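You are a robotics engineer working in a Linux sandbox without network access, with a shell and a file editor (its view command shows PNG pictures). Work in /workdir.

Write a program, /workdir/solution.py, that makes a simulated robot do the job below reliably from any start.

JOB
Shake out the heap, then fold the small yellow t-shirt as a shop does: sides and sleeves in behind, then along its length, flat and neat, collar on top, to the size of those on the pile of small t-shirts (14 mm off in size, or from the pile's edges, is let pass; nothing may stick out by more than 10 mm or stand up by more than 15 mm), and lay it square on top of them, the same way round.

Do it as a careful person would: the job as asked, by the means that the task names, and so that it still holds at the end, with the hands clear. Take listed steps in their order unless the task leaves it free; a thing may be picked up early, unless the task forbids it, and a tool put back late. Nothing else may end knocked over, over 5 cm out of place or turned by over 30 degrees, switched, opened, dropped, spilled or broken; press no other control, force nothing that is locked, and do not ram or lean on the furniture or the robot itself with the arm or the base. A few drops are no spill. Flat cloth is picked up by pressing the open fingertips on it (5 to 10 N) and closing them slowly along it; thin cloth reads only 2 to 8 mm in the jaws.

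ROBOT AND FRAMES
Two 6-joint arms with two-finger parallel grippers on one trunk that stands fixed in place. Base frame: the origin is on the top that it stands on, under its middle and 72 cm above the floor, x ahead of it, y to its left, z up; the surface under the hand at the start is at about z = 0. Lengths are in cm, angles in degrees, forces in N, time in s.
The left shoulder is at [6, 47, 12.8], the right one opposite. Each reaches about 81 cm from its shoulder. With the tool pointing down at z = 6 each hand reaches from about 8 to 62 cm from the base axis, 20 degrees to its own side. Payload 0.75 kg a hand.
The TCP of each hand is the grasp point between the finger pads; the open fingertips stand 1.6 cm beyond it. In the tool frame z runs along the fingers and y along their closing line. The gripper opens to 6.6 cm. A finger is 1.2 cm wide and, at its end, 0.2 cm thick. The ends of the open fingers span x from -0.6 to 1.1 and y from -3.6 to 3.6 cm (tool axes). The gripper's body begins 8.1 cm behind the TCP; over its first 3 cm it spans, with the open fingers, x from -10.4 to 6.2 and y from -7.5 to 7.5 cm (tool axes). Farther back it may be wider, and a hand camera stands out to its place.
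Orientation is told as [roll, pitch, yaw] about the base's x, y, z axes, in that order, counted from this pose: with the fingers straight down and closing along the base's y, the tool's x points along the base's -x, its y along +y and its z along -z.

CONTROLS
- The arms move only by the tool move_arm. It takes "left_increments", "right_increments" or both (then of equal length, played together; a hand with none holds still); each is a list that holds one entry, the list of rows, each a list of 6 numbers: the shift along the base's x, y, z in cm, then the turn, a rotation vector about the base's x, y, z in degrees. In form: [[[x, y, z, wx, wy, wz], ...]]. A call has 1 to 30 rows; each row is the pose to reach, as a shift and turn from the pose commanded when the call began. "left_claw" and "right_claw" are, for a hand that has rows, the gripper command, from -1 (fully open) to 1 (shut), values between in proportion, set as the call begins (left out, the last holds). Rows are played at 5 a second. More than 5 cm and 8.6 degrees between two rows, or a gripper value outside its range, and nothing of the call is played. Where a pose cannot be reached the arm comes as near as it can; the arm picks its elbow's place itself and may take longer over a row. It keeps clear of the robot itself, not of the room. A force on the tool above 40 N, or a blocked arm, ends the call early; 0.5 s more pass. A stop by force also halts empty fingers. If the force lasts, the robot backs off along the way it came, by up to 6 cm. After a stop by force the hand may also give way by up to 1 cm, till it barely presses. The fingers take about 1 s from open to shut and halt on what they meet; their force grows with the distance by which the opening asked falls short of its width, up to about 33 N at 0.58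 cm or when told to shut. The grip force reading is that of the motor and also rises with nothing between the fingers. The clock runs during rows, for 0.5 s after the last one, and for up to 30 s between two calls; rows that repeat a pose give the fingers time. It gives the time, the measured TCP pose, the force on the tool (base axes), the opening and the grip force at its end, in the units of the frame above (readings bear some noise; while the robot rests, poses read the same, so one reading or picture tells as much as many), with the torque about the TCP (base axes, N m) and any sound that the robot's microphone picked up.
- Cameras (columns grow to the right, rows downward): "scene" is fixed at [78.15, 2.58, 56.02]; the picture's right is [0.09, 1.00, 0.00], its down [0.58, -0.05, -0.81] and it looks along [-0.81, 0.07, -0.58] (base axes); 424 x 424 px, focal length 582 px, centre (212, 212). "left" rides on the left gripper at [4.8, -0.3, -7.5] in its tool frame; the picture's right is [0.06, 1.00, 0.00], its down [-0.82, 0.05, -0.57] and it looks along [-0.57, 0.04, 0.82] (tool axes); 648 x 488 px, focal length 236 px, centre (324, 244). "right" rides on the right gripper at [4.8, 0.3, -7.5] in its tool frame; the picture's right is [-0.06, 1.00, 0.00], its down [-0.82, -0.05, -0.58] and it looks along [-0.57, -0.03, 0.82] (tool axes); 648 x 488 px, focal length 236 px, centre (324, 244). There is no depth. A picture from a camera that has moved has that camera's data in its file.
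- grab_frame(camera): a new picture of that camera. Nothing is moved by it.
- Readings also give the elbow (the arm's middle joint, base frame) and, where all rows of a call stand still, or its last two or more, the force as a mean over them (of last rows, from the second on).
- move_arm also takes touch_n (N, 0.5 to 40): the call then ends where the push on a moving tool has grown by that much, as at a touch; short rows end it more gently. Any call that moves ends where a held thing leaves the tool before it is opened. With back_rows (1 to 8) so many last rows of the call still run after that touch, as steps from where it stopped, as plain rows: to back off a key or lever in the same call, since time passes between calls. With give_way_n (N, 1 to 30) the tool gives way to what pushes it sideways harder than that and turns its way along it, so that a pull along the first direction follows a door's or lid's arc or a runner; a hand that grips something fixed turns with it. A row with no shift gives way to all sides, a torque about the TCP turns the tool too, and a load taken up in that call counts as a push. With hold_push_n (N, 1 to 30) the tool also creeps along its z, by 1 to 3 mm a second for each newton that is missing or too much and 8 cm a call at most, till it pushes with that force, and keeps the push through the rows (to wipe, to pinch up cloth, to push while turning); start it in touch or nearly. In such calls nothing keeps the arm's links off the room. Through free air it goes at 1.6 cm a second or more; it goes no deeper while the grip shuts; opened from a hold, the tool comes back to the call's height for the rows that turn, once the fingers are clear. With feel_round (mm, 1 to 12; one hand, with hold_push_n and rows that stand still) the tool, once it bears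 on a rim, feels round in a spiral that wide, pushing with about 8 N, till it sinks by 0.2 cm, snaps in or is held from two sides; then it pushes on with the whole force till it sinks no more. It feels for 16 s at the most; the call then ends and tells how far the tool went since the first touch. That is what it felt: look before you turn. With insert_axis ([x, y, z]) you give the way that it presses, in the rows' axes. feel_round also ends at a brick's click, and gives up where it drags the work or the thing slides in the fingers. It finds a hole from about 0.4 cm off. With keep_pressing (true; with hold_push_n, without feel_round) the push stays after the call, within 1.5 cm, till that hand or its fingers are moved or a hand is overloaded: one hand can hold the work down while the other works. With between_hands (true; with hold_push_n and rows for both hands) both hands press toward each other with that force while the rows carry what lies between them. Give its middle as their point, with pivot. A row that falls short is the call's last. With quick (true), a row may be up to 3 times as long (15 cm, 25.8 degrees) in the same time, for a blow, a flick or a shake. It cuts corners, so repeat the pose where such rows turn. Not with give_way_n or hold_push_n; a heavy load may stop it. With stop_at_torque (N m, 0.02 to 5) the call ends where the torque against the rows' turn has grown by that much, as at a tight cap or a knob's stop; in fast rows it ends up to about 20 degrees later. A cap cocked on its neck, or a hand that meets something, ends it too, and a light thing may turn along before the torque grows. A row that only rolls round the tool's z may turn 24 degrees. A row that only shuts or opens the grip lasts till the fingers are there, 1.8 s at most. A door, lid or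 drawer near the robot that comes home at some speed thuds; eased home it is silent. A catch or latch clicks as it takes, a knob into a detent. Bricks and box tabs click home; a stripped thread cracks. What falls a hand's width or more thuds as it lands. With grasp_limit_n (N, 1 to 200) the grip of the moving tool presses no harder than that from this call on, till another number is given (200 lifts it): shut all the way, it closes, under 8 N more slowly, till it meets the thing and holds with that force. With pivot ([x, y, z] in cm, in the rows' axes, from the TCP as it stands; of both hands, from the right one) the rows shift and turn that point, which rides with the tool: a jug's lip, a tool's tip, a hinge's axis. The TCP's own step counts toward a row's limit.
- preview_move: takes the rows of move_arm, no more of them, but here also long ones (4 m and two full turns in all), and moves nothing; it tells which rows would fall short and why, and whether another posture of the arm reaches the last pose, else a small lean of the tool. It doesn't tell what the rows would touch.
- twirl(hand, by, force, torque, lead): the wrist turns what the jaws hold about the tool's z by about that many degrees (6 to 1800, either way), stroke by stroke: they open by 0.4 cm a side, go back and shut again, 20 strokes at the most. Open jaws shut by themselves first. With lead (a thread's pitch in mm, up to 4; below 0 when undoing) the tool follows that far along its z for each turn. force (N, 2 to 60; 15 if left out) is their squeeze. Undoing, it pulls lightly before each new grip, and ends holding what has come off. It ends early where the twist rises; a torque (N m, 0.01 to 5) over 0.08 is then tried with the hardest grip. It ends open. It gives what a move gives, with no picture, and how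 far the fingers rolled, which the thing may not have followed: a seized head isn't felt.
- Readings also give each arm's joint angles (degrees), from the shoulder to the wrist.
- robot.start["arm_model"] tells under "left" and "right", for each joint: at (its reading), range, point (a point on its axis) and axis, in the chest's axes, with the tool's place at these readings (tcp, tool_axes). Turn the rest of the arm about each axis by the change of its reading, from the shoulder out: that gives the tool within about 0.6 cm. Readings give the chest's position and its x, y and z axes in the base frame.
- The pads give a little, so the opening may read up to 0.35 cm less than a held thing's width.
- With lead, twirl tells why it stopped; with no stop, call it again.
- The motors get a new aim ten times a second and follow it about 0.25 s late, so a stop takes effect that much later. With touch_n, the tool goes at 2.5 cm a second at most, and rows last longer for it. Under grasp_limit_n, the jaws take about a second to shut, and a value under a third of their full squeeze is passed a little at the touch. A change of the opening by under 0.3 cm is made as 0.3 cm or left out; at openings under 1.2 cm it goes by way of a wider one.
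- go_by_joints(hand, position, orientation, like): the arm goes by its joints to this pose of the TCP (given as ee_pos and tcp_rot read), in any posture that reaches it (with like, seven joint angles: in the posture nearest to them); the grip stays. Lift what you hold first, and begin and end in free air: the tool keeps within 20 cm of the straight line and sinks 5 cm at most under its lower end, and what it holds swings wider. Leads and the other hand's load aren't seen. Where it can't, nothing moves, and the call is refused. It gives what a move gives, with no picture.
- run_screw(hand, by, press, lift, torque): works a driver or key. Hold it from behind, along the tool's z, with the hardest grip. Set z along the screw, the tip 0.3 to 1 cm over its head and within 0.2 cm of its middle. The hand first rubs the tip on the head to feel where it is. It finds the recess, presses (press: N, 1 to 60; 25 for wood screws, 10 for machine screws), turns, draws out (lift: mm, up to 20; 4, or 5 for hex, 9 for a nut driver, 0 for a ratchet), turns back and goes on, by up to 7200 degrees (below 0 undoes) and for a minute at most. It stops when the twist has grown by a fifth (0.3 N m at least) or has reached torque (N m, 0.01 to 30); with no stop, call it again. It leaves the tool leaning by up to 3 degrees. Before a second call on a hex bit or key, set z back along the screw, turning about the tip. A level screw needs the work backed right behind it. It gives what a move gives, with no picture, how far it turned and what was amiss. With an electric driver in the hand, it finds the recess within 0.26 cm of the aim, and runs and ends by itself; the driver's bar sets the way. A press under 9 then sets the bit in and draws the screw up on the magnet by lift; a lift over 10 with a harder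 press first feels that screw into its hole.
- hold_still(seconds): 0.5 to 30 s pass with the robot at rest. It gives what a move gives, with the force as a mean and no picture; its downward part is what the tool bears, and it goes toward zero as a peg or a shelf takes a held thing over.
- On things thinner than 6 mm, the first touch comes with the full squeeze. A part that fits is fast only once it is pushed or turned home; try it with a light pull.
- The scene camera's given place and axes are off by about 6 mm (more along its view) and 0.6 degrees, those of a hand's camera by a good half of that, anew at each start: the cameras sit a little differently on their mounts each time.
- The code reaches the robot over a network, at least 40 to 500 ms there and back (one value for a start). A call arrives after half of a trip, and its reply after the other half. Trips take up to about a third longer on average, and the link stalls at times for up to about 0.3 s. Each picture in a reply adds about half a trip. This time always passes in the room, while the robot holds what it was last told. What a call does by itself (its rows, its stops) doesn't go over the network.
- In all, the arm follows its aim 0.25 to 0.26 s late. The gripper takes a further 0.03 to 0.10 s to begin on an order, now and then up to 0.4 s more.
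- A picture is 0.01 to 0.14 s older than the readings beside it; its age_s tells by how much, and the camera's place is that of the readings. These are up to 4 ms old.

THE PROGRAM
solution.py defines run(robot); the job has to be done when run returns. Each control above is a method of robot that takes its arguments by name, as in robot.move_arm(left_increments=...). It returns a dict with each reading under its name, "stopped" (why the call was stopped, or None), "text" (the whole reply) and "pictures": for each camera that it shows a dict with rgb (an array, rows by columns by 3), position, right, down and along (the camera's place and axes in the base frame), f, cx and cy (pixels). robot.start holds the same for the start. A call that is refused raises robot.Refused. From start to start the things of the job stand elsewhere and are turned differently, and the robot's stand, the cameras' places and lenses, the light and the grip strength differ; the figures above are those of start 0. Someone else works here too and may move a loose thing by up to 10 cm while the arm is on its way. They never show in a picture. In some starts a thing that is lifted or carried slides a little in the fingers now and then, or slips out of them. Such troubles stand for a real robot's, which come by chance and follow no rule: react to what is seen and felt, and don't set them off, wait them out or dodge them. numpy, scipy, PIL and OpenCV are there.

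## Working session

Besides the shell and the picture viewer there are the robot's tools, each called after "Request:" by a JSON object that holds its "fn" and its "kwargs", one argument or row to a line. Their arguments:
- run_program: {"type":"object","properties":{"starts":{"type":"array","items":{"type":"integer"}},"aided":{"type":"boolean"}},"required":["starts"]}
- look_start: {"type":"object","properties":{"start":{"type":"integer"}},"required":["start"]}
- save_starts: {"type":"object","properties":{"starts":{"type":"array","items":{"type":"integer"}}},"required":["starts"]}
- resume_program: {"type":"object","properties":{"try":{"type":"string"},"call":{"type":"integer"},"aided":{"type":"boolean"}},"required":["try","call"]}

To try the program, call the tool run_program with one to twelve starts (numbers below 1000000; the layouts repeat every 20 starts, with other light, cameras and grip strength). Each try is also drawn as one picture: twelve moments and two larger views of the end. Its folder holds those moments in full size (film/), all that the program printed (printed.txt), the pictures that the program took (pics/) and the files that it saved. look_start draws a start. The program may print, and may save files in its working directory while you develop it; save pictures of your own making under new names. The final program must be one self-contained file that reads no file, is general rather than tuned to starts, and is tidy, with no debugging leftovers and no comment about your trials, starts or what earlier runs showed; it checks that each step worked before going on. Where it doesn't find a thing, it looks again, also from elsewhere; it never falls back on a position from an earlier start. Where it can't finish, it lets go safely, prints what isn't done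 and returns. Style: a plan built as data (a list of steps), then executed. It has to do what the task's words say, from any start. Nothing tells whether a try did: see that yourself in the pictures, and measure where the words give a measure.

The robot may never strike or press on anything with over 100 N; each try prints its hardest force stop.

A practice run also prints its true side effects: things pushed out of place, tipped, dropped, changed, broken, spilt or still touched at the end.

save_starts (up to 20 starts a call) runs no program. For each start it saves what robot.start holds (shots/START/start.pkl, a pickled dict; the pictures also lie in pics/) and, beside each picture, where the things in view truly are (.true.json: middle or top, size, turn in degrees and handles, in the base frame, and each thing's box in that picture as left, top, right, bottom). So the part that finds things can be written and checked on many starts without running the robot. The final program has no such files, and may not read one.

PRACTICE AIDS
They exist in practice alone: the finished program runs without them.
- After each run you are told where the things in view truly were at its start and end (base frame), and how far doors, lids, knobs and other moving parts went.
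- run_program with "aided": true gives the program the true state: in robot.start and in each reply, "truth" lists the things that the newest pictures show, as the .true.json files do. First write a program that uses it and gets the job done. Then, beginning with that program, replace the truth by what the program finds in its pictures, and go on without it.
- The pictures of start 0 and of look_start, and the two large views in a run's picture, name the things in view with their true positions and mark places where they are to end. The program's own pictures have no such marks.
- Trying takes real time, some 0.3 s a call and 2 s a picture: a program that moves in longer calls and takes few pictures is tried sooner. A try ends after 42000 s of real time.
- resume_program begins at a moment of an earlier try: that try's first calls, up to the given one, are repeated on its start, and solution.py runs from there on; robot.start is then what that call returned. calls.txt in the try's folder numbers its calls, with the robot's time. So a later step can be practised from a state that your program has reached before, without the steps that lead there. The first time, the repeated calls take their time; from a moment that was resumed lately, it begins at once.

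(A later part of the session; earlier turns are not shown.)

```bash
cd /workdir && ls -la . src dev runs | head -120 && wc -l src/*.py dev/*.py solution.py
```

```text
.:
total 52
drwxr-xr-x  9 agent agent  4096 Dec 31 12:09 .
drwxr-xr-x 22 root  root   4096 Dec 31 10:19 ..
-rwxr-xr-x  1 agent agent    56 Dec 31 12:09 build.sh
drwxr-xr-x  3 agent agent  4096 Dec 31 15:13 dev
drwxr-xr-x  2 agent agent  4096 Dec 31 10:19 pics
drwxr-xr-x 48 agent agent  4096 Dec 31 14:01 runs
drwxr-xr-x 22 agent agent  4096 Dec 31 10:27 shots
-rw-r--r--  1 agent agent 10378 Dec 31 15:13 solution.py
drwxr-xr-x  2 agent agent  4096 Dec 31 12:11 src
drwxr-xr-x  3 agent agent  4096 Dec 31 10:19 start0
drwxr-xr-x  2 agent agent  4096 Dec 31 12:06 view

dev:
total 72592
drwxr-xr-x 3 agent agent     4096 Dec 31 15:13 .
drwxr-xr-x 9 agent agent     4096 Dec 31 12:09 ..
drwxr-xr-x 2 agent agent     4096 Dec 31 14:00 __pycache__
-rw-r--r-- 1 agent agent     7227 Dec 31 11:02 cal.py
-rw-r--r-- 1 agent agent 37092207 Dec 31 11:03 cal_004_start0.pkl
-rw-r--r-- 1 agent agent 37082896 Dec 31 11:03 cal_004_start2.pkl
-rw-r--r-- 1 agent agent    36873 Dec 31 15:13 core.py
-rwxr-xr-x 1 agent agent      406 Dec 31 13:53 dry.sh
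-rw-r--r-- 1 agent agent     3712 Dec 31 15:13 ex.py
-rw-r--r-- 1 agent agent     5732 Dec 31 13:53 fake.py
-rw-r--r-- 1 agent agent     4603 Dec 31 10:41 lib.py
-rw-r--r-- 1 agent agent      844 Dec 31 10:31 mont.py
-rw-r--r-- 1 agent agent      578 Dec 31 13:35 raw.py
-rw-r--r-- 1 agent agent     2263 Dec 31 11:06 rec.py
-rw-r--r-- 1 agent agent     9984 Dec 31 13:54 s007.py
-rw-r--r-- 1 agent agent      722 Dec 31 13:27 seq.py
-rw-r--r-- 1 agent agent     2764 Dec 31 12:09 show.py
-rw-r--r-- 1 agent agent     1036 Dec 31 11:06 t1.py
-rw-r--r-- 1 agent agent     1143 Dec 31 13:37 t2.py
-rw-r--r-- 1 agent agent     1526 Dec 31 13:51 t3.py
-rw-r--r-- 1 agent agent     1239 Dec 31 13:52 t4.py
-rw-r--r-- 1 agent agent     1178 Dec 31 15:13 t5.py
-rw-r--r-- 1 agent agent      871 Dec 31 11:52 tr.py
-rw-r--r-- 1 agent agent      828 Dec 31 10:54 vis.py

runs:
total 192
drwxr-xr-x 48 agent agent 4096 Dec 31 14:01 .
drwxr-xr-x  9 agent agent 4096 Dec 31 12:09 ..
drwxr-xr-x  3 agent agent 4096 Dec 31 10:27 002_start1
drwxr-xr-x  4 agent agent 4096 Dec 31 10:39 003_start0
drwxr-xr-x  4 agent agent 4096 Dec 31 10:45 004_start0
drwxr-xr-x  4 agent agent 4096 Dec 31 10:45 004_start17
drwxr-xr-x  4 agent agent 4096 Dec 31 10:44 004_start19
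drwxr-xr-x  4 agent agent 4096 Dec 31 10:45 004_start2
drwxr-xr-x  4 agent agent 4096 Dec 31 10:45 004_start5
drwxr-xr-x  4 agent agent 4096 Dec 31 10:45 004_start7
drwxr-xr-x  4 agent agent 4096 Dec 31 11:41 005_start0
drwxr-xr-x  4 agent agent 4096 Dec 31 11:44 005_start1
drwxr-xr-x  4 agent agent 4096 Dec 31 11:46 005_start10
drwxr-xr-x  4 agent agent 4096 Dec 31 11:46 005_start12
drwxr-xr-x  4 agent agent 4096 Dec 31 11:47 005_start15
drwxr-xr-x  4 agent agent 4096 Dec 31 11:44 005_start17
drwxr-xr-x  4 agent agent 4096 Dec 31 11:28 005_start2
drwxr-xr-x  4 agent agent 4096 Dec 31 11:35 005_start3
drwxr-xr-x  4 agent agent 4096 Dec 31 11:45 005_start4
drwxr-xr-x  4 agent agent 4096 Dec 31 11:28 005_start5
drwxr-xr-x  4 agent agent 4096 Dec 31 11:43 005_start6
drwxr-xr-x  4 agent agent 4096 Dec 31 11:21 005_start9
drwxr-xr-x  4 agent agent 4096 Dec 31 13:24 006_start0
drwxr-xr-x  4 agent agent 4096 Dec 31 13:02 006_start1
drwxr-xr-x  4 agent agent 4096 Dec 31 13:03 006_start10
drwxr-xr-x  4 agent agent 4096 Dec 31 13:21 006_start12
drwxr-xr-x  4 agent agent 4096 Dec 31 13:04 006_start15
drwxr-xr-x  4 agent agent 4096 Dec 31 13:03 006_start17
drwxr-xr-x  4 agent agent 4096 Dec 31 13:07 006_start2
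drwxr-xr-x  4 agent agent 4096 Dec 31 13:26 006_start3
drwxr-xr-x  4 agent agent 4096 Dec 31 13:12 006_start4
drwxr-xr-x  4 agent agent 4096 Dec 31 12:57 006_start5
drwxr-xr-x  4 agent agent 4096 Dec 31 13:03 006_start6
drwxr-xr-x  4 agent agent 4096 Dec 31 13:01 006_start9
drwxr-xr-x  4 agent agent 4096 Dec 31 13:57 007_start12
drwxr-xr-x  4 agent agent 4096 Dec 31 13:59 008_start0
drwxr-xr-x  4 agent agent 4096 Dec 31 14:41 009_start0
drwxr-xr-x  4 agent agent 4096 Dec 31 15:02 009_start1
drwxr-xr-x  4 agent agent 4096 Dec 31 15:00 009_start10
drwxr-xr-x  4 agent agent 4096 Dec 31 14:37 009_start12
drwxr-xr-x  4 agent agent 4096 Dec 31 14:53 009_start15
drwxr-xr-x  4 agent agent 4096 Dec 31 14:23 009_start17
drwxr-xr-x  4 agent agent 4096 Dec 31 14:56 009_start2
drwxr-xr-x  4 agent agent 4096 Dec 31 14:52 009_start3
drwxr-xr-x  4 agent agent 4096 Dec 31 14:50 009_start4
drwxr-xr-x  4 agent agent 4096 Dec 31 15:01 009_start5
drwxr-xr-x  4 agent agent 4096 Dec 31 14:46 009_start6
drwxr-xr-x  4 agent agent 4096 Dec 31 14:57 009_start9

src:
total 56
drwxr-xr-x 2 agent agent 4096 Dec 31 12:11 .
drwxr-xr-x 9 agent agent 4096 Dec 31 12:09 ..
-rw-r--r-- 1 agent agent 5288 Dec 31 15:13 a_base.py
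-rw-r--r-- 1 agent agent 9790 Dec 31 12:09 b_see.py
-rw-r--r-- 1 agent agent 3672 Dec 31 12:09 c_move.py
-rw-r--r-- 1 agent agent 9230 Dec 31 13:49 d_cloth.py
-rw-r--r-- 1 agent agent 8893 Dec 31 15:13 f_hands.py
   137 src/a_base.py
   192 src/b_see.py
    75 src/c_move.py
   193 src/d_cloth.py
   192 src/f_hands.py
   131 dev/cal.py
   789 dev/core.py
    64 dev/ex.py
    78 dev/fake.py
    79 dev/lib.py
    16 dev/mont.py
    11 dev/raw.py
    39 dev/rec.py
   150 dev/s007.py
    15 dev/seq.py
    43 dev/show.py
    18 dev/t1.py
    17 dev/t2.py
    38 dev/t3.py
    25 dev/t4.py
    20 dev/t5.py
    14 dev/tr.py
    12 dev/vis.py
   153 solution.py
  2501 total
```

```bash
cd /workdir && cat src/a_base.py src/b_see.py src/c_move.py
```

```text
import contextlib
import itertools
from typing import NamedTuple

import cv2
import numpy as np
from scipy.ndimage import (binary_fill_holes, distance_transform_edt, gaussian_filter1d, map_coordinates,
                           maximum_filter1d, minimum_filter1d)
from scipy.optimize import least_squares
from scipy.spatial import cKDTree
from scipy.spatial.transform import Rotation

# ---------------------------------------------------------------- geometry

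HANDS = ("left", "right")
SIDE = {"left": 1, "right": -1}
OTHER = {"left": "right", "right": "left"}
SHOULDER = {hand: np.array([6.0, 47.0 * SIDE[hand], 12.8]) for hand in HANDS}
UPPER_ARM, FOREARM, WRIST_TO_TIP, TCP_TO_TIP = 30.6, 30.0, 21.6, 1.6
FULL_GAP = 6.6
UP = np.array([0.0, 0.0, 1.0])


def norm(v):
    return np.sqrt(np.square(v).sum(-1))


def unit(v):
    return np.asarray(v, float) / max(norm(v), 1e-9)


def at(point, z=0.0):
    """The point at height z over or under the given one."""
    return np.array([point[0], point[1], z], float)


def heading(degrees):
    return np.array([np.cos(np.radians(degrees)), np.sin(np.radians(degrees)), 0.0])


def azimuth(v):
    return np.degrees(np.arctan2(v[1], v[0]))


def wrap(degrees):
    return (degrees + 180) % 360 - 180


def turn(vector):
    """Rotation matrix of a rotation vector in degrees."""
    return cv2.Rodrigues(np.radians(np.asarray(vector, float)))[0]


def turn_between(a, b):
    return Rotation.from_matrix(b @ a.T).as_rotvec(degrees=True)


def attitude(yaw, lean=0.0, toward=None):
    """The fingers turned by yaw, their tips leaning toward an azimuth (the yaw, if none is given)."""
    return turn(lean * heading((yaw if toward is None else toward) - 90)) @ turn(yaw * UP)


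class Pose(NamedTuple):
    """The point between the fingertips, and the hand's turn from pointing straight down."""
    tip: np.ndarray
    rot: np.ndarray

    @property
    def tcp(self):
        return self.tip + TCP_TO_TIP * self.rot[:, 2]

    def shifted(self, by):
        return Pose(self.tip + by, self.rot)

    def toward(self, other, part):
        return Pose(self.tip + part * (other.tip - self.tip),
                    turn(part * turn_between(self.rot, other.rot)) @ self.rot)


def outward(hand, point):
    """Azimuth of a point as seen from the hand's shoulder."""
    return azimuth(at(point) - SHOULDER[hand])


def joint_lines(hand, pose):
    """A point on each of the six joint axes and its direction, from the shoulder out."""
    shoulder, along = SHOULDER[hand], -pose.rot[:, 2]
    wrist = pose.tip - WRIST_TO_TIP * along
    span = np.clip(norm(wrist - shoulder), 5, UPPER_ARM + FOREARM - 0.01)
    across = heading(outward(hand, wrist) + 90)
    rise = np.degrees(np.arccos((UPPER_ARM ** 2 + span ** 2 - FOREARM ** 2) / (2 * UPPER_ARM * span)))
    elbow = shoulder + UPPER_ARM * turn(-rise * across) @ unit(wrist - shoulder)
    forearm = unit(wrist - elbow)
    hinge = unit(forearm[[1, 2, 0]] * along[[2, 0, 1]] - forearm[[2, 0, 1]] * along[[1, 2, 0]])
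    return [(shoulder, UP), (shoulder, across), (elbow, across), (wrist, forearm), (wrist, hinge), (wrist, along)]


def displaced(lines, offsets, point, rot):
    """Where a frame on the hand gets to when each joint is turned by its offset."""
    for (origin, axis), offset in zip(lines[::-1], offsets[::-1]):
        step = turn(axis * offset)
        point, rot = origin + step @ (point - origin), step @ rot
    return point, rot


# Balls (x, y, z, radius) round the fingers, their rail, the camera, the motor and the wrist, from the fingertips.
HAND_BALLS = np.array([[0, 0, 1.5, 1.5], [0, -2, 6.5, 2.6], [0, 2, 6.5, 2.6], [0, -5, 11.2, 3.4], [0, 5, 11.2, 3.4],
                       [-3, 0, 12, 4], [7, 0, 13, 4.6], [0, 0, 17, 4], [0, 0, 21.6, 4.5]])


def arm_balls(pose, lines):
    """Balls that cover the hand and the forearm."""
    return np.r_[np.c_[pose.tip + HAND_BALLS[:, :3] @ pose.rot.T, HAND_BALLS[:, 3]],
                 np.c_[np.linspace(lines[3][0], lines[2][0], 6)[1:], np.full(5, 4.0)]]


def room_between(poses):
    a, b = (arm_balls(poses[hand], joint_lines(hand, poses[hand])) for hand in HANDS)
    return (norm(a[:, None, :3] - b[:, :3]) - a[:, 3:] - b[:, 3]).min()


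def in_reach(hand, pose, spare=1.0):
    """Whether the arm gets there with its wrist bent and clear of the table, the post, the wall and itself."""
    lines = joint_lines(hand, pose)
    _, (shoulder, across), (elbow, _), (wrist, forearm), (_, hinge), (_, along) = lines
    bend = np.degrees(np.arccos(np.clip(forearm @ along, -1, 1)))
    if not (norm(wrist - shoulder) < 59.8 - spare and 12 + 6 * spare < bend < 125 - 5 * spare
            and hinge @ across > -0.5 + 0.3 * spare and hinge @ pose.rot[:, 1] > -0.98 + 0.05 * spare):
        return False
    balls = arm_balls(pose, lines)
    centres, radii = balls[:, :3], balls[:, 3]
    body = slice(3, len(HAND_BALLS))
    own_arm = np.r_[[at(shoulder, 4)], np.linspace(shoulder, elbow, 6)[:-1]]
    return bool(min((centres[body, 2] - radii[body]).min(),
                    (norm(centres[:, :2]) - radii - np.where(centres[:, 2] < 10, 4.0, 2.5)).min(),
                    (norm(centres[body, None] - own_arm).min(1) - radii[body]).min() - 5,
                    SHOULDER["left"][1] + 2.5 - elbow[1]) > spare)
# ---------------------------------------------------------------- cameras

CELL = 0.25
MAP_ORIGIN = np.array([-4.0, -68.0])
MAP = np.stack(np.meshgrid(np.arange(MAP_ORIGIN[0], 74, CELL), np.arange(MAP_ORIGIN[1], 50, CELL), [0.0],
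                           indexing="ij"), -1)[:, :, 0]
# How far each camera's data may be off: six joint offsets, then the mount's shift and turn.
SPREAD = {"left": np.array([1.2, 0.5, 0.5, 3, 3, 3, 0.25, 0.25, 0.25, 0.3, 0.3, 0.3]),
          "right": np.array([1.2, 0.5, 0.5, 3, 3, 3, 0.25, 0.25, 0.25, 0.3, 0.3, 0.3]),
          "scene": np.array([0.5, 0.5, 0.8, 0.5, 0.5, 0.5])}

# Corners round one finger, from its tip.
FINGER = np.array([[-0.6, 0, 0], [0.6, 0, 0], [-0.6, 0.3, 0], [-1.6, 0, 7], [1.4, 0, 7], [-1.9, 4.5, 6], [1.4, 4.5, 6],
                   [-2, 5, 9], [3, 0, 9]])


def blur(image, sigma):
    return cv2.GaussianBlur(np.asarray(image, np.float32), (0, 0), sigma)


def disc(radius):
    return cv2.getStructuringElement(cv2.MORPH_ELLIPSE, (2 * radius + 1, 2 * radius + 1))


def grown(mask, radius):
    return cv2.dilate(mask.astype(np.uint8), disc(radius)) > 0


def shrunk(mask, radius):
    return cv2.erode(mask.astype(np.uint8), disc(radius)) > 0


def largest(mask):
    count, labels, stats, _ = cv2.connectedComponentsWithStats(mask.astype(np.uint8))
    return labels == 1 + stats[1:, cv2.CC_STAT_AREA].argmax() if count > 1 else mask


class View:
    """One picture, its camera's place, and what each pixel shows by its colour."""

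    def __init__(self, camera, picture, reading=None, gap=FULL_GAP):
        self.camera, self.rgb, self.focal, self.reading, self.gap = camera, picture["rgb"], picture["f"], reading, gap
        self.centre = np.array([picture["cx"], picture["cy"]]) - 0.5
        axes = np.array([picture["right"], picture["down"], picture["along"]]).T
        self.told = np.array(picture["position"], float), Rotation.from_matrix(axes).as_matrix()
        self.place, self.axes = self.told
        self.lines = joint_lines(camera, reading) if camera in HANDS else []
        self.light = np.log(self.rgb.sum(2, dtype=np.float32) + 30)
        self._sort_colours()

    def _sort_colours(self):
        """Colours are judged against the table's, which takes out the camera's cast and exposure."""
        smooth = blur(self.rgb, 0.8) + 3
        red, green, blue = np.log(smooth).transpose(2, 0, 1)
        warm, gold, level = red - green, green - blue, smooth.sum(2)
        rows, columns = np.indices(level.shape)
        rays = self.rays(np.stack([columns, rows], -1))
        spots = self.place + rays * (self.place[2] / np.maximum(-rays[..., 2:], 1e-3))
        table = (abs(spots[..., 0] - 35) < 30) & (abs(spots[..., 1] + 5) < 50) & (warm > 0.2) & (level > 130)
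        if table.sum() < 500:
            table = level >= np.median(level)
        warm0, gold0, level0 = (np.median(a[table]) for a in (warm, gold, level))
        self.tint = (gold - gold0) - 1.5 * (warm - warm0)
        self.pale = (gold0 + warm0) - (gold + warm)
        self.level = level / level0
        self.yellow = (self.tint > 0.23) & (self.pale < 0.35) & (self.level > 0.2)
        self.wood = shrunk((abs(self.tint) < 0.2) & (abs(self.pale) < 0.4) & (self.level > 0.35), 2)

    def correct(self, error):
        (place, axes), self.error = self.told, error
        self.place, self.axes = displaced(self.lines, error[:-6], place + axes @ error[-6:-3], axes @ turn(error[-3:]))

    def open_pixels(self):
        """The pixels that the camera's own fingers leave free."""
        fingers = np.zeros(self.light.shape, np.uint8)
        if self.reading:
            tip, rot = displaced(self.lines, self.error[:-6], *self.reading)
            for side in (1, -1):
                corners = tip + ((FINGER + [0, self.gap / 2, 0]) * [1, side, 1]) @ rot.T
                cv2.fillConvexPoly(fingers, cv2.convexHull(self.pixels(corners).astype(np.int32)), 1)
        return ~grown(fingers, 9)

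    def rays(self, pixels):
        flat = (pixels - self.centre) / self.focal
        return np.concatenate([flat, np.ones_like(flat[..., :1])], -1) @ self.axes.T

    def spots(self, pixels, z=0.0):
        rays = self.rays(pixels)
        return self.place + rays * ((z - self.place[2]) / rays[..., 2:])

    def pixels(self, points):
        local = (points - self.place) @ self.axes
        return self.centre + self.focal * local[..., :2] / np.maximum(local[..., 2:], 1e-2)

    def sample(self, image, points):
        """The values that an image of this view has at a grid of points; zero outside of the view."""
        where = np.clip(self.pixels(points), -9, 9999).astype(np.float32)
        return cv2.remap(np.asarray(image, np.float32), where, None, cv2.INTER_LINEAR)


def feature_matches(views):
    """Pairs of pixels that show the same spot of the room, for the pairs of views of one hand."""
    sift = cv2.SIFT_create(2000, contrastThreshold=0.01)
    found = [sift.detectAndCompute(cv2.cvtColor(view.rgb, cv2.COLOR_RGB2GRAY), None) for view in views]
    matches = []
    for (a, (keys_a, marks_a)), (b, (keys_b, marks_b)) in itertools.combinations(zip(views, found), 2):
        if a.camera != b.camera or min(len(keys_a), len(keys_b)) < 25:
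            continue
        pairs = np.array([keys_a[best.queryIdx].pt + keys_b[best.trainIdx].pt
                          for best, second in cv2.BFMatcher().knnMatch(marks_a, marks_b, k=2)
                          if best.distance < 0.75 * second.distance]).reshape(-1, 4) - 0.25
        pairs = pairs[norm(pairs[:, :2] - pairs[:, 2:]) > 3]
        if len(pairs) < 25:
            continue
        _, agree = cv2.findEssentialMat((pairs[:, :2] - a.centre) / a.focal, (pairs[:, 2:] - b.centre) / b.focal,
                                        np.eye(3), cv2.RANSAC, 0.999, 1 / a.focal)
        if agree is not None and np.count_nonzero(agree) >= 22:
            pairs = pairs[agree.ravel() > 0]
            matches.append((a, b, pairs[::1 + len(pairs) // 150]))
    return matches


def grain_map(view):
    """The table's grain as seen from straight above, and where the view shows it."""
    shown = (view.sample(view.wood, MAP) > 0.5) & (norm(MAP - at(view.place)) < 1.7 * view.place[2])
    light = view.sample(blur(view.light, 0.8), MAP) * shown
    fine, coarse = (blur(light, sigma) / (blur(shown, sigma) + 1e-4) for sigma in (0.7, 2.5))
    shown = shrunk(shown, 3)
    return np.clip(fine - coarse, -0.05, 0.05) * shown, shown


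def grain_matches(views, search, half=14):
    """Pairs of pixels that show the same spot of the table, each with a weight for either direction."""
    matches = []
    grains = [grain_map(view) for view in views]
    wide = half + search
    for (a, (grain_a, shown_a)), (b, (grain_b, shown_b)) in itertools.combinations(zip(views, grains), 2):
        shared = cv2.blur(np.float32(shown_a & shown_b), (2 * half + 1, 2 * half + 1))
        rows = []
        for i, j in wide + 18 * np.argwhere(shared[wide:-wide:18, wide:-wide:18] > 0.97):
            score = cv2.matchTemplate(grain_b[i - wide:i + wide + 1, j - wide:j + wide + 1],
                                      grain_a[i - half:i + half + 1, j - half:j + half + 1], cv2.TM_CCOEFF_NORMED)
            u, v = np.unravel_index(score.argmax(), score.shape)
            if score[u, v] < 0.55 or min(u, v) == 0 or max(u, v) == 2 * search:
                continue
            peak = score[u - 1:u + 2, v - 1:v + 2].astype(float)
            slope = np.array([peak[2, 1] - peak[0, 1], peak[1, 2] - peak[1, 0]]) / 2
            skew = (peak[0, 2] + peak[2, 0] - peak[2, 2] - peak[0, 0]) / 4
            curve = np.array([[2 * peak[1, 1] - peak[2, 1] - peak[0, 1], skew],
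                              [skew, 2 * peak[1, 1] - peak[1, 2] - peak[1, 0]]])
            sharpness, directions = np.linalg.eigh(curve)
            if sharpness[0] > 1e-6:
                shift = np.clip(np.linalg.solve(curve, slope), -1, 1) + [u - search, v - search]
                weight = (directions * np.sqrt(sharpness / sharpness[1]) * [0.5, 1]).T
                rows.append(np.r_[a.pixels(MAP[i, j]), b.pixels(MAP[i, j] + at(shift * CELL)), weight.ravel()])
        if len(rows) > 3:
            matches.append((a, b, np.array(rows)))
    return matches


def fit_camera_errors(views):
    """The errors that make all views agree, and for each hand how many spots of the table bear them out."""
    def errors(scaled):
        return {name: part * SPREAD[name] for name, part in zip(SPREAD, np.split(scaled, [12, 24]))}

    def off_line(a, b, pairs):
        rays_a, rays_b, base = a.rays(pairs[:, :2]), b.rays(pairs[:, 2:]), b.place - a.place
        plane_a, plane_b = np.cross(base, rays_a), np.cross(base, rays_b)
        scale = np.hypot(norm(plane_b @ a.axes[:, :2]), norm(plane_a @ b.axes[:, :2]))
        return a.focal * (rays_a * plane_b).sum(1) / scale

    def off_spot(a, b, rows):
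        apart = (a.spots(rows[:, :2]) - b.spots(rows[:, 2:4]))[:, :2]
        return np.einsum("nij,nj->ni", rows[:, 4:].reshape(-1, 2, 2), apart) / 0.1

    def misfit(scaled):
        for view in views:
            view.correct(errors(scaled)[view.camera])
        off = np.concatenate([[0.0]] + [off_line(*m) for m in features] + [off_spot(*m).ravel() for m in grain])
        return np.r_[off / (1 + off ** 2) ** 0.4, 1.5 * scaled]

    features, grain, scaled = feature_matches(views), [], np.zeros(30)
    for search in (0, 12, 6):
        if search:
            grain = grain_matches(views, search)
        scaled = least_squares(misfit, scaled, max_nfev=30, ftol=1e-4).x
        misfit(scaled)
    support = {hand: sum(int((norm(off_spot(*m)) < 1).sum()) for m in grain if hand in (m[0].camera, m[1].camera))
               for hand in HANDS}
    return errors(scaled), support


# ---------------------------------------------------------------- arms

class Setback(Exception):
    """A step did not work out."""


class Arms:
    """Moves the fingertips to true poses, making up for the errors that the cameras have shown."""

    def __init__(self, robot):
        self.robot, self.state = robot, robot.start
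        self.errors = {name: 0 * spread for name, spread in SPREAD.items()}
        self.command = {hand: self.reading(hand) for hand in HANDS}
        self.aim = dict(self.command)

    def reading(self, hand):
        rot = Rotation.from_euler("xyz", self.state[hand + "_tcp_rot"], degrees=True).as_matrix()
        return Pose(np.array(self.state[hand + "_ee_pos"]) - TCP_TO_TIP * rot[:, 2], rot)

    def pose(self, hand):
        reading = self.reading(hand)
        return Pose(*displaced(joint_lines(hand, reading), self.errors[hand][:6], *reading))

    def gap(self, hand):
        return self.state[hand + "_finger_gap"]

    def look(self, camera, picture=None):
        picture = picture or self.robot.grab_frame(camera=camera)["pictures"][camera]
        view = View(camera, picture, *((self.reading(camera), self.gap(camera)) if camera in HANDS else ()))
        view.correct(self.errors[camera])
        return view

    def play(self, paths, gaps=None, **options):
        """Play one pose a row for each hand; gaps are the finger openings to set at the start."""
        count = max(map(len, paths.values()))
        for first in range(0, count, 30):
            call, ends = dict(options), {}
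            for hand, path in paths.items():
                poses = [path[min(row, len(path) - 1)] for row in range(first, min(first + 30, count))]
                told = [Pose(*displaced(joint_lines(hand, p), -self.errors[hand][:6], *p)) for p in poses]
                start = self.command[hand]
                call[hand + "_increments"] = [[np.r_[p.tcp - start.tcp, turn_between(start.rot, p.rot)].tolist()
                                               for p in told]]
                if gaps and hand in gaps:
                    call[hand + "_claw"] = float(1 - 2 * gaps[hand] / FULL_GAP)
                ends[hand] = told[-1], poses[-1]
            self.state = self.robot.move_arm(**call)
            for hand in paths:
                self.command[hand], self.aim[hand] = ends[hand]
                if self.state["stopped"] or "hold_push_n" in options:
                    self.take_stock(hand)
            if self.state["stopped"]:
                return False
        return True

    def take_stock(self, hand):
        """Count the next move from where the hand has got to, which makes up for its trailing."""
        self.command[hand], self.aim[hand] = self.reading(hand), self.pose(hand)

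    def move(self, *stations, gaps=None, step=4.5, rest=0, **options):
        """Go through stations ({hand: pose}) on straight lines, by step cm a row at the most."""
        quick = step > 4.5
        paths = {hand: [self.aim[hand]] for station in stations for hand in station}
        for station in stations:
            legs = {hand: (path[-1], station.get(hand, path[-1])) for hand, path in paths.items()}
            rows = max(max(norm(b.tip - a.tip) / step, norm(turn_between(a.rot, b.rot)) / (20 if quick else 7.5))
                       for a, b in legs.values())
            rows = max(1, int(np.ceil(rows)))
            for hand, (a, b) in legs.items():
                paths[hand] += [a.toward(b, (row + 1) / rows) for row in range(rows)]
        if quick:
            options["quick"] = True
        return self.play({hand: path[1:] + path[-1:] * rest for hand, path in paths.items()}, gaps, **options)
```

```bash
cd /workdir && cat src/d_cloth.py src/f_hands.py
```

```text
# ---------------------------------------------------------------- the shirt as seen from above

# The shirt's pattern: how far each place is from the middle line, and how far down from the collar.
NAPE, NECK, SEAM, CUFF_TOP, CUFF_END = (0, 1.2), (4.4, 0), (11.2, 3.3), (20.0, 10.2), (16.2, 16.0)
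ARMPIT, HEM_CORNER, HEM_MIDDLE = (12.4, 14.8), (12.7, 34.2), (0, 34.6)
HALF_PATTERN = np.array([NAPE, NECK, SEAM, CUFF_TOP, CUFF_END, ARMPIT, HEM_CORNER, HEM_MIDDLE], float)
PATTERN = np.r_[HALF_PATTERN, HALF_PATTERN[-2:0:-1] * [-1, 1]]
PACE = 0.5


class Frame(NamedTuple):
    """Where a shirt lies: the point between the collar's two tips, and the azimuth from hem to collar."""
    origin: np.ndarray
    up: float

    @property
    def axes(self):
        return np.array([heading(self.up + 90), -heading(self.up)])

    def point(self, place, side=1):
        return self.origin + np.multiply(place, [side, 1]) @ self.axes

    def place(self, points):
        return (points - self.origin) @ self.axes.T


LEVEL = Frame(np.zeros(3), 0.0)


def paced(loop, smoothing):
    """Evenly spaced points along a closed line, running anticlockwise, and the outward normal at each."""
    loop = loop if cv2.contourArea(np.float32(loop[:, :2]), True) > 0 else loop[::-1]
    loop = np.r_[loop, loop[:1]]
    run = np.r_[0, np.cumsum(norm(np.diff(loop, axis=0)))]
    points = np.stack([np.interp(np.arange(0, run[-1], PACE), run, column) for column in loop.T], 1)
    ahead = gaussian_filter1d(points, smoothing, axis=0, order=1, mode="wrap")
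    return points, np.cross(ahead, UP) / np.maximum(norm(ahead), 1e-6)[:, None]


class Patch:
    """A region of the map with its outline."""

    def __init__(self, mask, seen):
        self.mask, self.seen = binary_fill_holes(largest(blur(mask, 0.8) > 0.5)), seen
        self.area = self.mask.sum() * CELL ** 2
        self.depth = CELL * (distance_transform_edt(self.mask) - distance_transform_edt(~self.mask) + 0.5 - self.mask)
        self.outline = self.normals = np.zeros((0, 3))
        if self.area > 4:
            cells = max(cv2.findContours(np.uint8(self.mask), cv2.RETR_EXTERNAL, cv2.CHAIN_APPROX_NONE)[0], key=len)
            loop = gaussian_filter1d(MAP[cells[:, 0, 1], cells[:, 0, 0]], 0.8, axis=0, mode="wrap")
            self.outline, self.normals = paced(loop, 1.2)
            self.outline += self.normals * CELL / 2
            self.centre = MAP[self.mask].mean(0)
        self.in_sight = on_map(shrunk(seen, 3), self.outline) > 0.5

    def corners(self):
        """The outline's convex corners, each with its inward direction and how sharp it is."""
        def bend(reach):
            back, ahead = (np.roll(self.outline, by, 0) - self.outline for by in (reach, -reach))
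            return wrap(azimuth(ahead.T) - azimuth(-back.T)), back + ahead

        (fine, _), (coarse, inward) = bend(2), bend(5)
        sharpness = np.minimum(fine + 15, coarse) / 90
        peaks = (fine + coarse == maximum_filter1d(fine + coarse, 9, mode="wrap")) & (sharpness > 0.4)
        peaks &= minimum_filter1d(self.in_sight, 5, mode="wrap")
        return [Corner(self.outline[i], unit(inward[i]), min(sharpness[i], 1.0)) for i in np.flatnonzero(peaks)]


class Corner(NamedTuple):
    point: np.ndarray
    inward: np.ndarray
    worth: float


def on_map(values, points):
    cells = (np.asarray(points)[..., :2] - MAP_ORIGIN) / CELL
    return map_coordinates(np.float32(values), cells.reshape(-1, 2).T, order=1, mode="nearest").reshape(cells.shape[:-1])


def seen_from(view, pixels, z):
    seen = view.sample(view.open_pixels(), MAP + z * UP) > 0.99
    return Patch(seen & (view.sample(pixels, MAP + z * UP) > 0.5), seen)


def common(patches):
    """What some view shows and no view rules out."""
    shown = np.any([patch.mask for patch in patches], 0)
    ruled_out = np.any([patch.seen & (patch.depth < -CELL) for patch in patches], 0)
    return Patch(shown & ~ruled_out, np.any([patch.seen for patch in patches], 0))


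class Cloth:
    """The yellow shirt on the table, from several views."""

    def __init__(self, views, z=0.3):
        self.views, self.z = views, z
        self.sights = [seen_from(view, view.yellow, z) for view in views]
        self.patch = common(self.sights)

    def loose_ends(self):
        """Corners to take hold of. Those that lie flat show at one spot from all sides, and are worth more."""
        found = [(view, corner) for view, sight in zip(self.views, self.sights) if sight.area > 4
                 for corner in sight.corners() if on_map(self.patch.depth, corner.point) > -0.8]
        ends = [corner._replace(worth=0.3 * corner.worth) for corner in self.patch.corners()]
        for view, corner in found:
            alike = [(v, c) for v, c in found if norm(c.point - corner.point) < 0.7 and c.inward @ corner.inward > 0.7]
            slants = [(v.place - corner.point) / v.place[2] for v, _ in alike]
            flat = min(max(norm(a - b) for a in slants for b in slants) / 0.6, 1)
            point, inward, worth = (np.mean(values, 0) for values in zip(*(c for _, c in alike)))
            ends.append(Corner(point, unit(inward), worth * (0.5 + 0.5 * flat)))
        kept = []
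        for end in sorted(ends, key=lambda end: -end.worth):
            if all(norm(end.point - other.point) > 2.5 for other in kept):
                kept.append(end)
        return kept


class Match:
    """A pattern laid over a patch so that as much of their outlines as can be runs together."""

    def __init__(self, patch, frame, pattern=PATTERN):
        self.patch, self.frame = patch, frame
        own_edge, own_normals = paced(LEVEL.point(pattern), 1.2)
        self.places = LEVEL.place(own_edge)
        outline, normals = patch.outline[patch.in_sight], patch.normals[patch.in_sight]
        tree = cKDTree(np.c_[outline, 2 * normals])
        for reach in (2.5, 2.0, 1.5, 1.5, 1.0, 1.0, 1.0, 1.0):
            rot = turn(self.frame.up * UP)
            edge = self.frame.origin + own_edge @ rot.T
            apart, nearest = tree.query(np.c_[edge, 2 * own_normals @ rot.T])
            self.support = np.exp(-0.5 * (apart / reach) ** 2)
            normal = normals[nearest]
            slopes = np.c_[normal[:, :2], np.cross(edge - self.frame.origin, normal)[:, 2]] * self.support[:, None]
            off = ((outline[nearest] - edge) * normal).sum(1) * self.support
            change = np.linalg.solve(slopes.T @ slopes + 0.1 * np.eye(3), slopes.T @ off)
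            self.frame = Frame(self.frame.origin + at(change), self.frame.up + np.degrees(change[2]))
        cells = (self.frame.point(pattern)[:, :2] - MAP_ORIGIN) / CELL
        inside = cv2.fillPoly(np.zeros(patch.mask.shape, np.uint8), [np.int32(cells[:, ::-1].round())], 1) > 0
        self.filled = (inside & patch.mask).sum() / max(inside.sum(), 1)
        self.spilt = (patch.mask & ~grown(inside, 4)).sum() / patch.mask.sum()
        self.score = self.support.mean() - 0.7 * self.spilt

    def near(self, place, side, radius):
        """How well the outline bears out the pattern round one of its places, from 0 to 1."""
        return self.support[norm(self.places - np.multiply(place, [side, 1])) < radius].mean()


def best_match(patch):
    """Tries the pattern in every direction, at the shift that most pieces of the outline vote for."""
    outline, normals = patch.outline[patch.in_sight], patch.normals[patch.in_sight]
    own_edge, own_normals = paced(LEVEL.point(PATTERN), 1.2)
    guesses = []
    for up in range(0, 360, 6):
        rot = turn(up * UP)
        ours, theirs = np.nonzero(normals @ (own_normals @ rot.T).T > 0.96)
        shifts = outline[ours] - (own_edge @ rot.T)[theirs] - patch.centre
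        votes = blur(np.histogram2d(shifts[:, 0], shifts[:, 1], 80, [[-40, 40]] * 2)[0], 1.2)
        middles = np.indices(votes.shape).transpose(1, 2, 0) - 39.5 - 17 * heading(up)[:2]
        votes *= norm(middles) < 11
        best = np.unravel_index(votes.argmax(), votes.shape)
        guesses.append((votes[best], Frame(patch.centre + at(np.subtract(best, 39.5)), up)))
    peaks = maximum_filter1d([votes for votes, _ in guesses], 3, mode="wrap")
    return max((Match(patch, frame) for (votes, frame), peak in zip(guesses, peaks) if votes == peak),
               key=lambda match: match.score)


class Box(NamedTuple):
    """A folded shirt: its middle, the azimuth of its collar, its width and its length."""
    centre: np.ndarray
    up: float
    width: float
    length: float

    @property
    def frame(self):
        return Frame(self.centre, self.up)

    def beyond(self, points):
        """How far points lie outside the nearest edge."""
        return (abs(self.frame.place(points)) - [self.width / 2, self.length / 2]).max(-1)


def fit_box(patch, up):
    def box(values):
        return Box(at(values), *values[2:])

    outline = patch.outline[patch.in_sight]
    facing = np.exp(4j * np.radians(azimuth(patch.normals[patch.in_sight].T) - up)).sum()
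    up += np.degrees(np.angle(facing)) / 4
    guess = np.r_[patch.centre[:2], up, np.ptp(Frame(patch.centre, up).place(outline), axis=0) - 1]
    return box(least_squares(lambda values: box(values).beyond(outline), guess, loss="cauchy", f_scale=0.5).x)


# ---------------------------------------------------------------- taking hold of cloth

# From here the two hands' cameras see the whole work area, and each is out of the other's way.
PARK = {hand: Pose(np.array([27, 4 + 24.5 * SIDE[hand], 40]), attitude(-90 * SIDE[hand], 15)) for hand in HANDS}
CAMERA_PLACE = np.array([-4.8, 0, 9.1])
HOVER, PINCH_FORCE, EMPTY_GAP = 4.0, 8.0, 0.07


class Grip(NamedTuple):
    """Where to pinch, the azimuth of the closing line, by how much it may differ, and the opening."""
    point: np.ndarray
    line: float
    play: float = 30
    gap: float = 3.5


def wish(tip, spin=0.0, lean=0.0, toward=0.0):
    """A place for the fingertips, with the hand's turn from where it stood, upright, when it took hold."""
    return Pose(tip, attitude(spin, lean, toward))


def holds(hand, grip):
    """The ways in which a hand can make a grip, as (cost, yaw, pose), the easiest first."""
    found = []
    for off, flip in itertools.product(np.arange(-grip.play, grip.play + 1, 15), (-90, 90)):
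        yaw = grip.line + off + flip
        for lean in (0, 10, -10, 20, -20, 30, 40):
            pose = Pose(at(grip.point), attitude(yaw, lean))
            if in_reach(hand, pose) and in_reach(hand, above(pose)):
                roll = wrap(yaw - outward(hand, pose.tip))
                found.append((abs(off) / 30 + abs(lean) / 25 + (roll / 110) ** 2, yaw, pose))
    return sorted(found, key=lambda hold: hold[0])


def above(pose):
    return pose.shifted(HOVER * UP + 5 * pose.rot[:, 2])


def reachable(hand, pose):
    """The pose, leaning from or to the shoulder just enough for the arm's reach."""
    leaning = (Pose(pose.tip, attitude(0, lean, outward(hand, pose.tip)) @ pose.rot)
               for lean in sorted(range(-40, 66, 5), key=abs))
    return next((pose for pose in leaning if in_reach(hand, pose)), None)


def eased(station):
    """The same places with the hands leaning just enough for reach and for room between them."""
    for lean, facing in itertools.product(range(0, 51, 5), (True, False)):
        poses = {}
        for hand, (tip, rot) in station.items():
            toward = azimuth({**PARK, **station}[OTHER[hand]].tip - tip) if facing else outward(hand, tip)
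            poses[hand] = reachable(hand, Pose(tip, attitude(0, lean, toward) @ rot))
        if None not in poses.values() and room_between({**PARK, **poses}) > 1:
            return poses
        if None in poses.values() and not lean:
            break
    raise Setback("a place is out of reach")


def passable(start, end):
    longest = max(norm(pose.tip - start[hand].tip) for hand, pose in end.items())
    for part in np.linspace(0, 1, 4 + int(longest / 8))[1:-1]:
        between = {hand: start[hand].toward(pose, part) for hand, pose in end.items()}
        if room_between({**PARK, **between}) < 0 or not all(in_reach(*item, 0) for item in between.items()):
            return False
    return True


def way(start, end, halvings=2):
    """Stations that lead from start to end."""
    if passable(start, end):
        return [end]
    if not halvings:
        raise Setback("the way is blocked")
    middle = eased({hand: start[hand].toward(pose, 0.5) for hand, pose in end.items()})
    return way(start, middle, halvings - 1) + way(middle, end, halvings - 1)


def route_poses(start, yaws, wishes):
    stations = [start]
    for wished in wishes:
        end = eased({hand: Pose(tip, rot @ attitude(yaws[hand])) for hand, (tip, rot) in wished.items()})
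        stations += way(stations[-1], end)
    return stations[1:]


def choose_holds(grips, route, hands=HANDS):
    """Which hand makes which grip, and how, so that the route (a function of {hand: grip}) can be gone after it."""
    options = []
    for order in itertools.permutations(hands, len(grips)):
        shares = dict(zip(order, grips))
        if route(shares):
            for choice in itertools.product(*(holds(*share) for share in shares.items())):
                cost = sum(cost - SIDE[hand] * pose.tip[1] / 20 for hand, (cost, _, pose) in zip(order, choice))
                options.append((cost, shares, choice))
    tries = 0
    for _, shares, choice in sorted(options, key=lambda option: option[0]):
        yaws, poses = ({hand: hold[k] for hand, hold in zip(shares, choice)} for k in (1, 2))
        if tries < 60 and room_between({**PARK, **poses}) > 1:
            tries += 1
            with contextlib.suppress(Setback):
                way(PARK, {hand: above(pose) for hand, pose in poses.items()})
                last = route_poses(poses, yaws, route(shares))[-1]
                way(PARK, {hand: above(pose) for hand, pose in last.items()})
                return shares, yaws, poses
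    raise Setback("the hands cannot get at the cloth there")


def viewpoints(target, slant, bearing, distance=30):
    """Poses of the right hand whose camera sees the target past the fingers, from that side; the easiest first."""
    sight = -np.cos(np.radians(slant)) * UP - np.sin(np.radians(slant)) * heading(bearing)
    poses = []
    for yaw in range(0, 360, 15):
        rot = attitude(yaw, slant, bearing + 180) @ attitude(0, -50)
        poses.append(Pose(target - distance * sight - rot @ CAMERA_PLACE, rot))
    return sorted((pose for pose in poses if in_reach("right", pose, 2)),
                  key=lambda pose: -pose.rot[2, 2] - 0.2 * pose.rot[:, 0] @ heading(outward("right", pose.tip)))


def outline_shift(patch, closer, point):
    """By how much a closer look shows the outline round a point shifted, and how ill it fits even so."""
    near = patch.outline[norm(patch.outline - at(point)) < 5]
    near = near[on_map(shrunk(closer.seen, 3), near) > 0.5]
    if len(near) < 6:
        return np.zeros(3), 0.0
    shifts = np.array([(x, y, 0) for x, y in itertools.product(np.arange(-1.5, 1.51, 0.1), repeat=2)])
    misfits = np.minimum(abs(on_map(closer.depth, near + shifts[:, None])), 1.5).mean(1)
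    best = np.argmin(misfits + 0.08 * norm(shifts))
    return shifts[best], misfits[best]


class Hands(Arms):
    """Pinches cloth, carries it along a route and lets go."""

    def __init__(self, robot):
        super().__init__(robot)
        self.yaws = {}

    def park(self):
        stations = [PARK]
        with contextlib.suppress(Setback):
            stations = way(self.aim, PARK)
        self.move(*stations, step=10, rest=1, gaps=dict.fromkeys(HANDS, FULL_GAP))

    def survey(self, z=0.3):
        self.park()
        return Cloth([self.look(hand) for hand in HANDS], z)

    def take(self, cloth, grips, route, hands=HANDS, floor=0.0, flat=True):
        """Pinches the cloth; returns {hand: grip}. The outline of flat cloth is used to aim from close by."""
        grips, self.yaws, poses = choose_holds(grips, route, hands)
        poses = {hand: pose.shifted(floor * UP) for hand, pose in poses.items()}
        self.go(*way(self.aim, {**PARK, **{hand: above(pose) for hand, pose in poses.items()}}),
                {hand: pose.shifted((HOVER + cloth.z - floor) * UP) for hand, pose in poses.items()},
                step=10, rest=1, gaps={hand: grip.gap for hand, grip in grips.items()})
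        for hand, grip in grips.items():
            self.take_stock(hand)
            closer = Cloth([self.look(hand)], cloth.z).patch
            shift, misfit = outline_shift(cloth.patch, closer, grip.point)
            self.robot.say("aim", hand, np.round(grip.point, 1), np.round(shift, 1), round(misfit, 2))  # DEV
            if flat and misfit < 0.3:
                poses[hand] = poses[hand].shifted(shift)
        self.move(*({hand: pose.shifted(z * UP) for hand, pose in poses.items()} for z in (0.9, 0.1)), step=3)
        self.play({hand: [self.aim[hand]] * 3 for hand in grips}, dict.fromkeys(grips, 0), hold_push_n=PINCH_FORCE)
        self.check_hold()
        return grips

    def go(self, *stations, **options):
        if not self.move(*stations, **options):
            raise Setback(self.state["stopped"])

    def check_hold(self):
        if any(self.gap(hand) < EMPTY_GAP for hand in self.yaws):
            raise Setback("the cloth is not in the fingers")

    def carry(self, wishes, **options):
        self.go(*route_poses(self.aim, self.yaws, wishes), **options)
        self.check_hold()

    def let_go(self, gap=3.0, brush=np.zeros(3)):
        """Opens the fingers, brushes them along by so much to lay the pinched end down, and draws them back."""
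        paths = {}
        for hand in self.yaws:
            here = self.aim[hand]
            there = here.shifted(brush)
            paths[hand] = [here, here.toward(there, 0.15), here.toward(there, 0.55), there] + [there.toward(above(there), part)
                                                                          for part in (0.2, 0.55, 1)]
        if paths:
            self.play(paths, dict.fromkeys(paths, gap))
        self.yaws = {}
```

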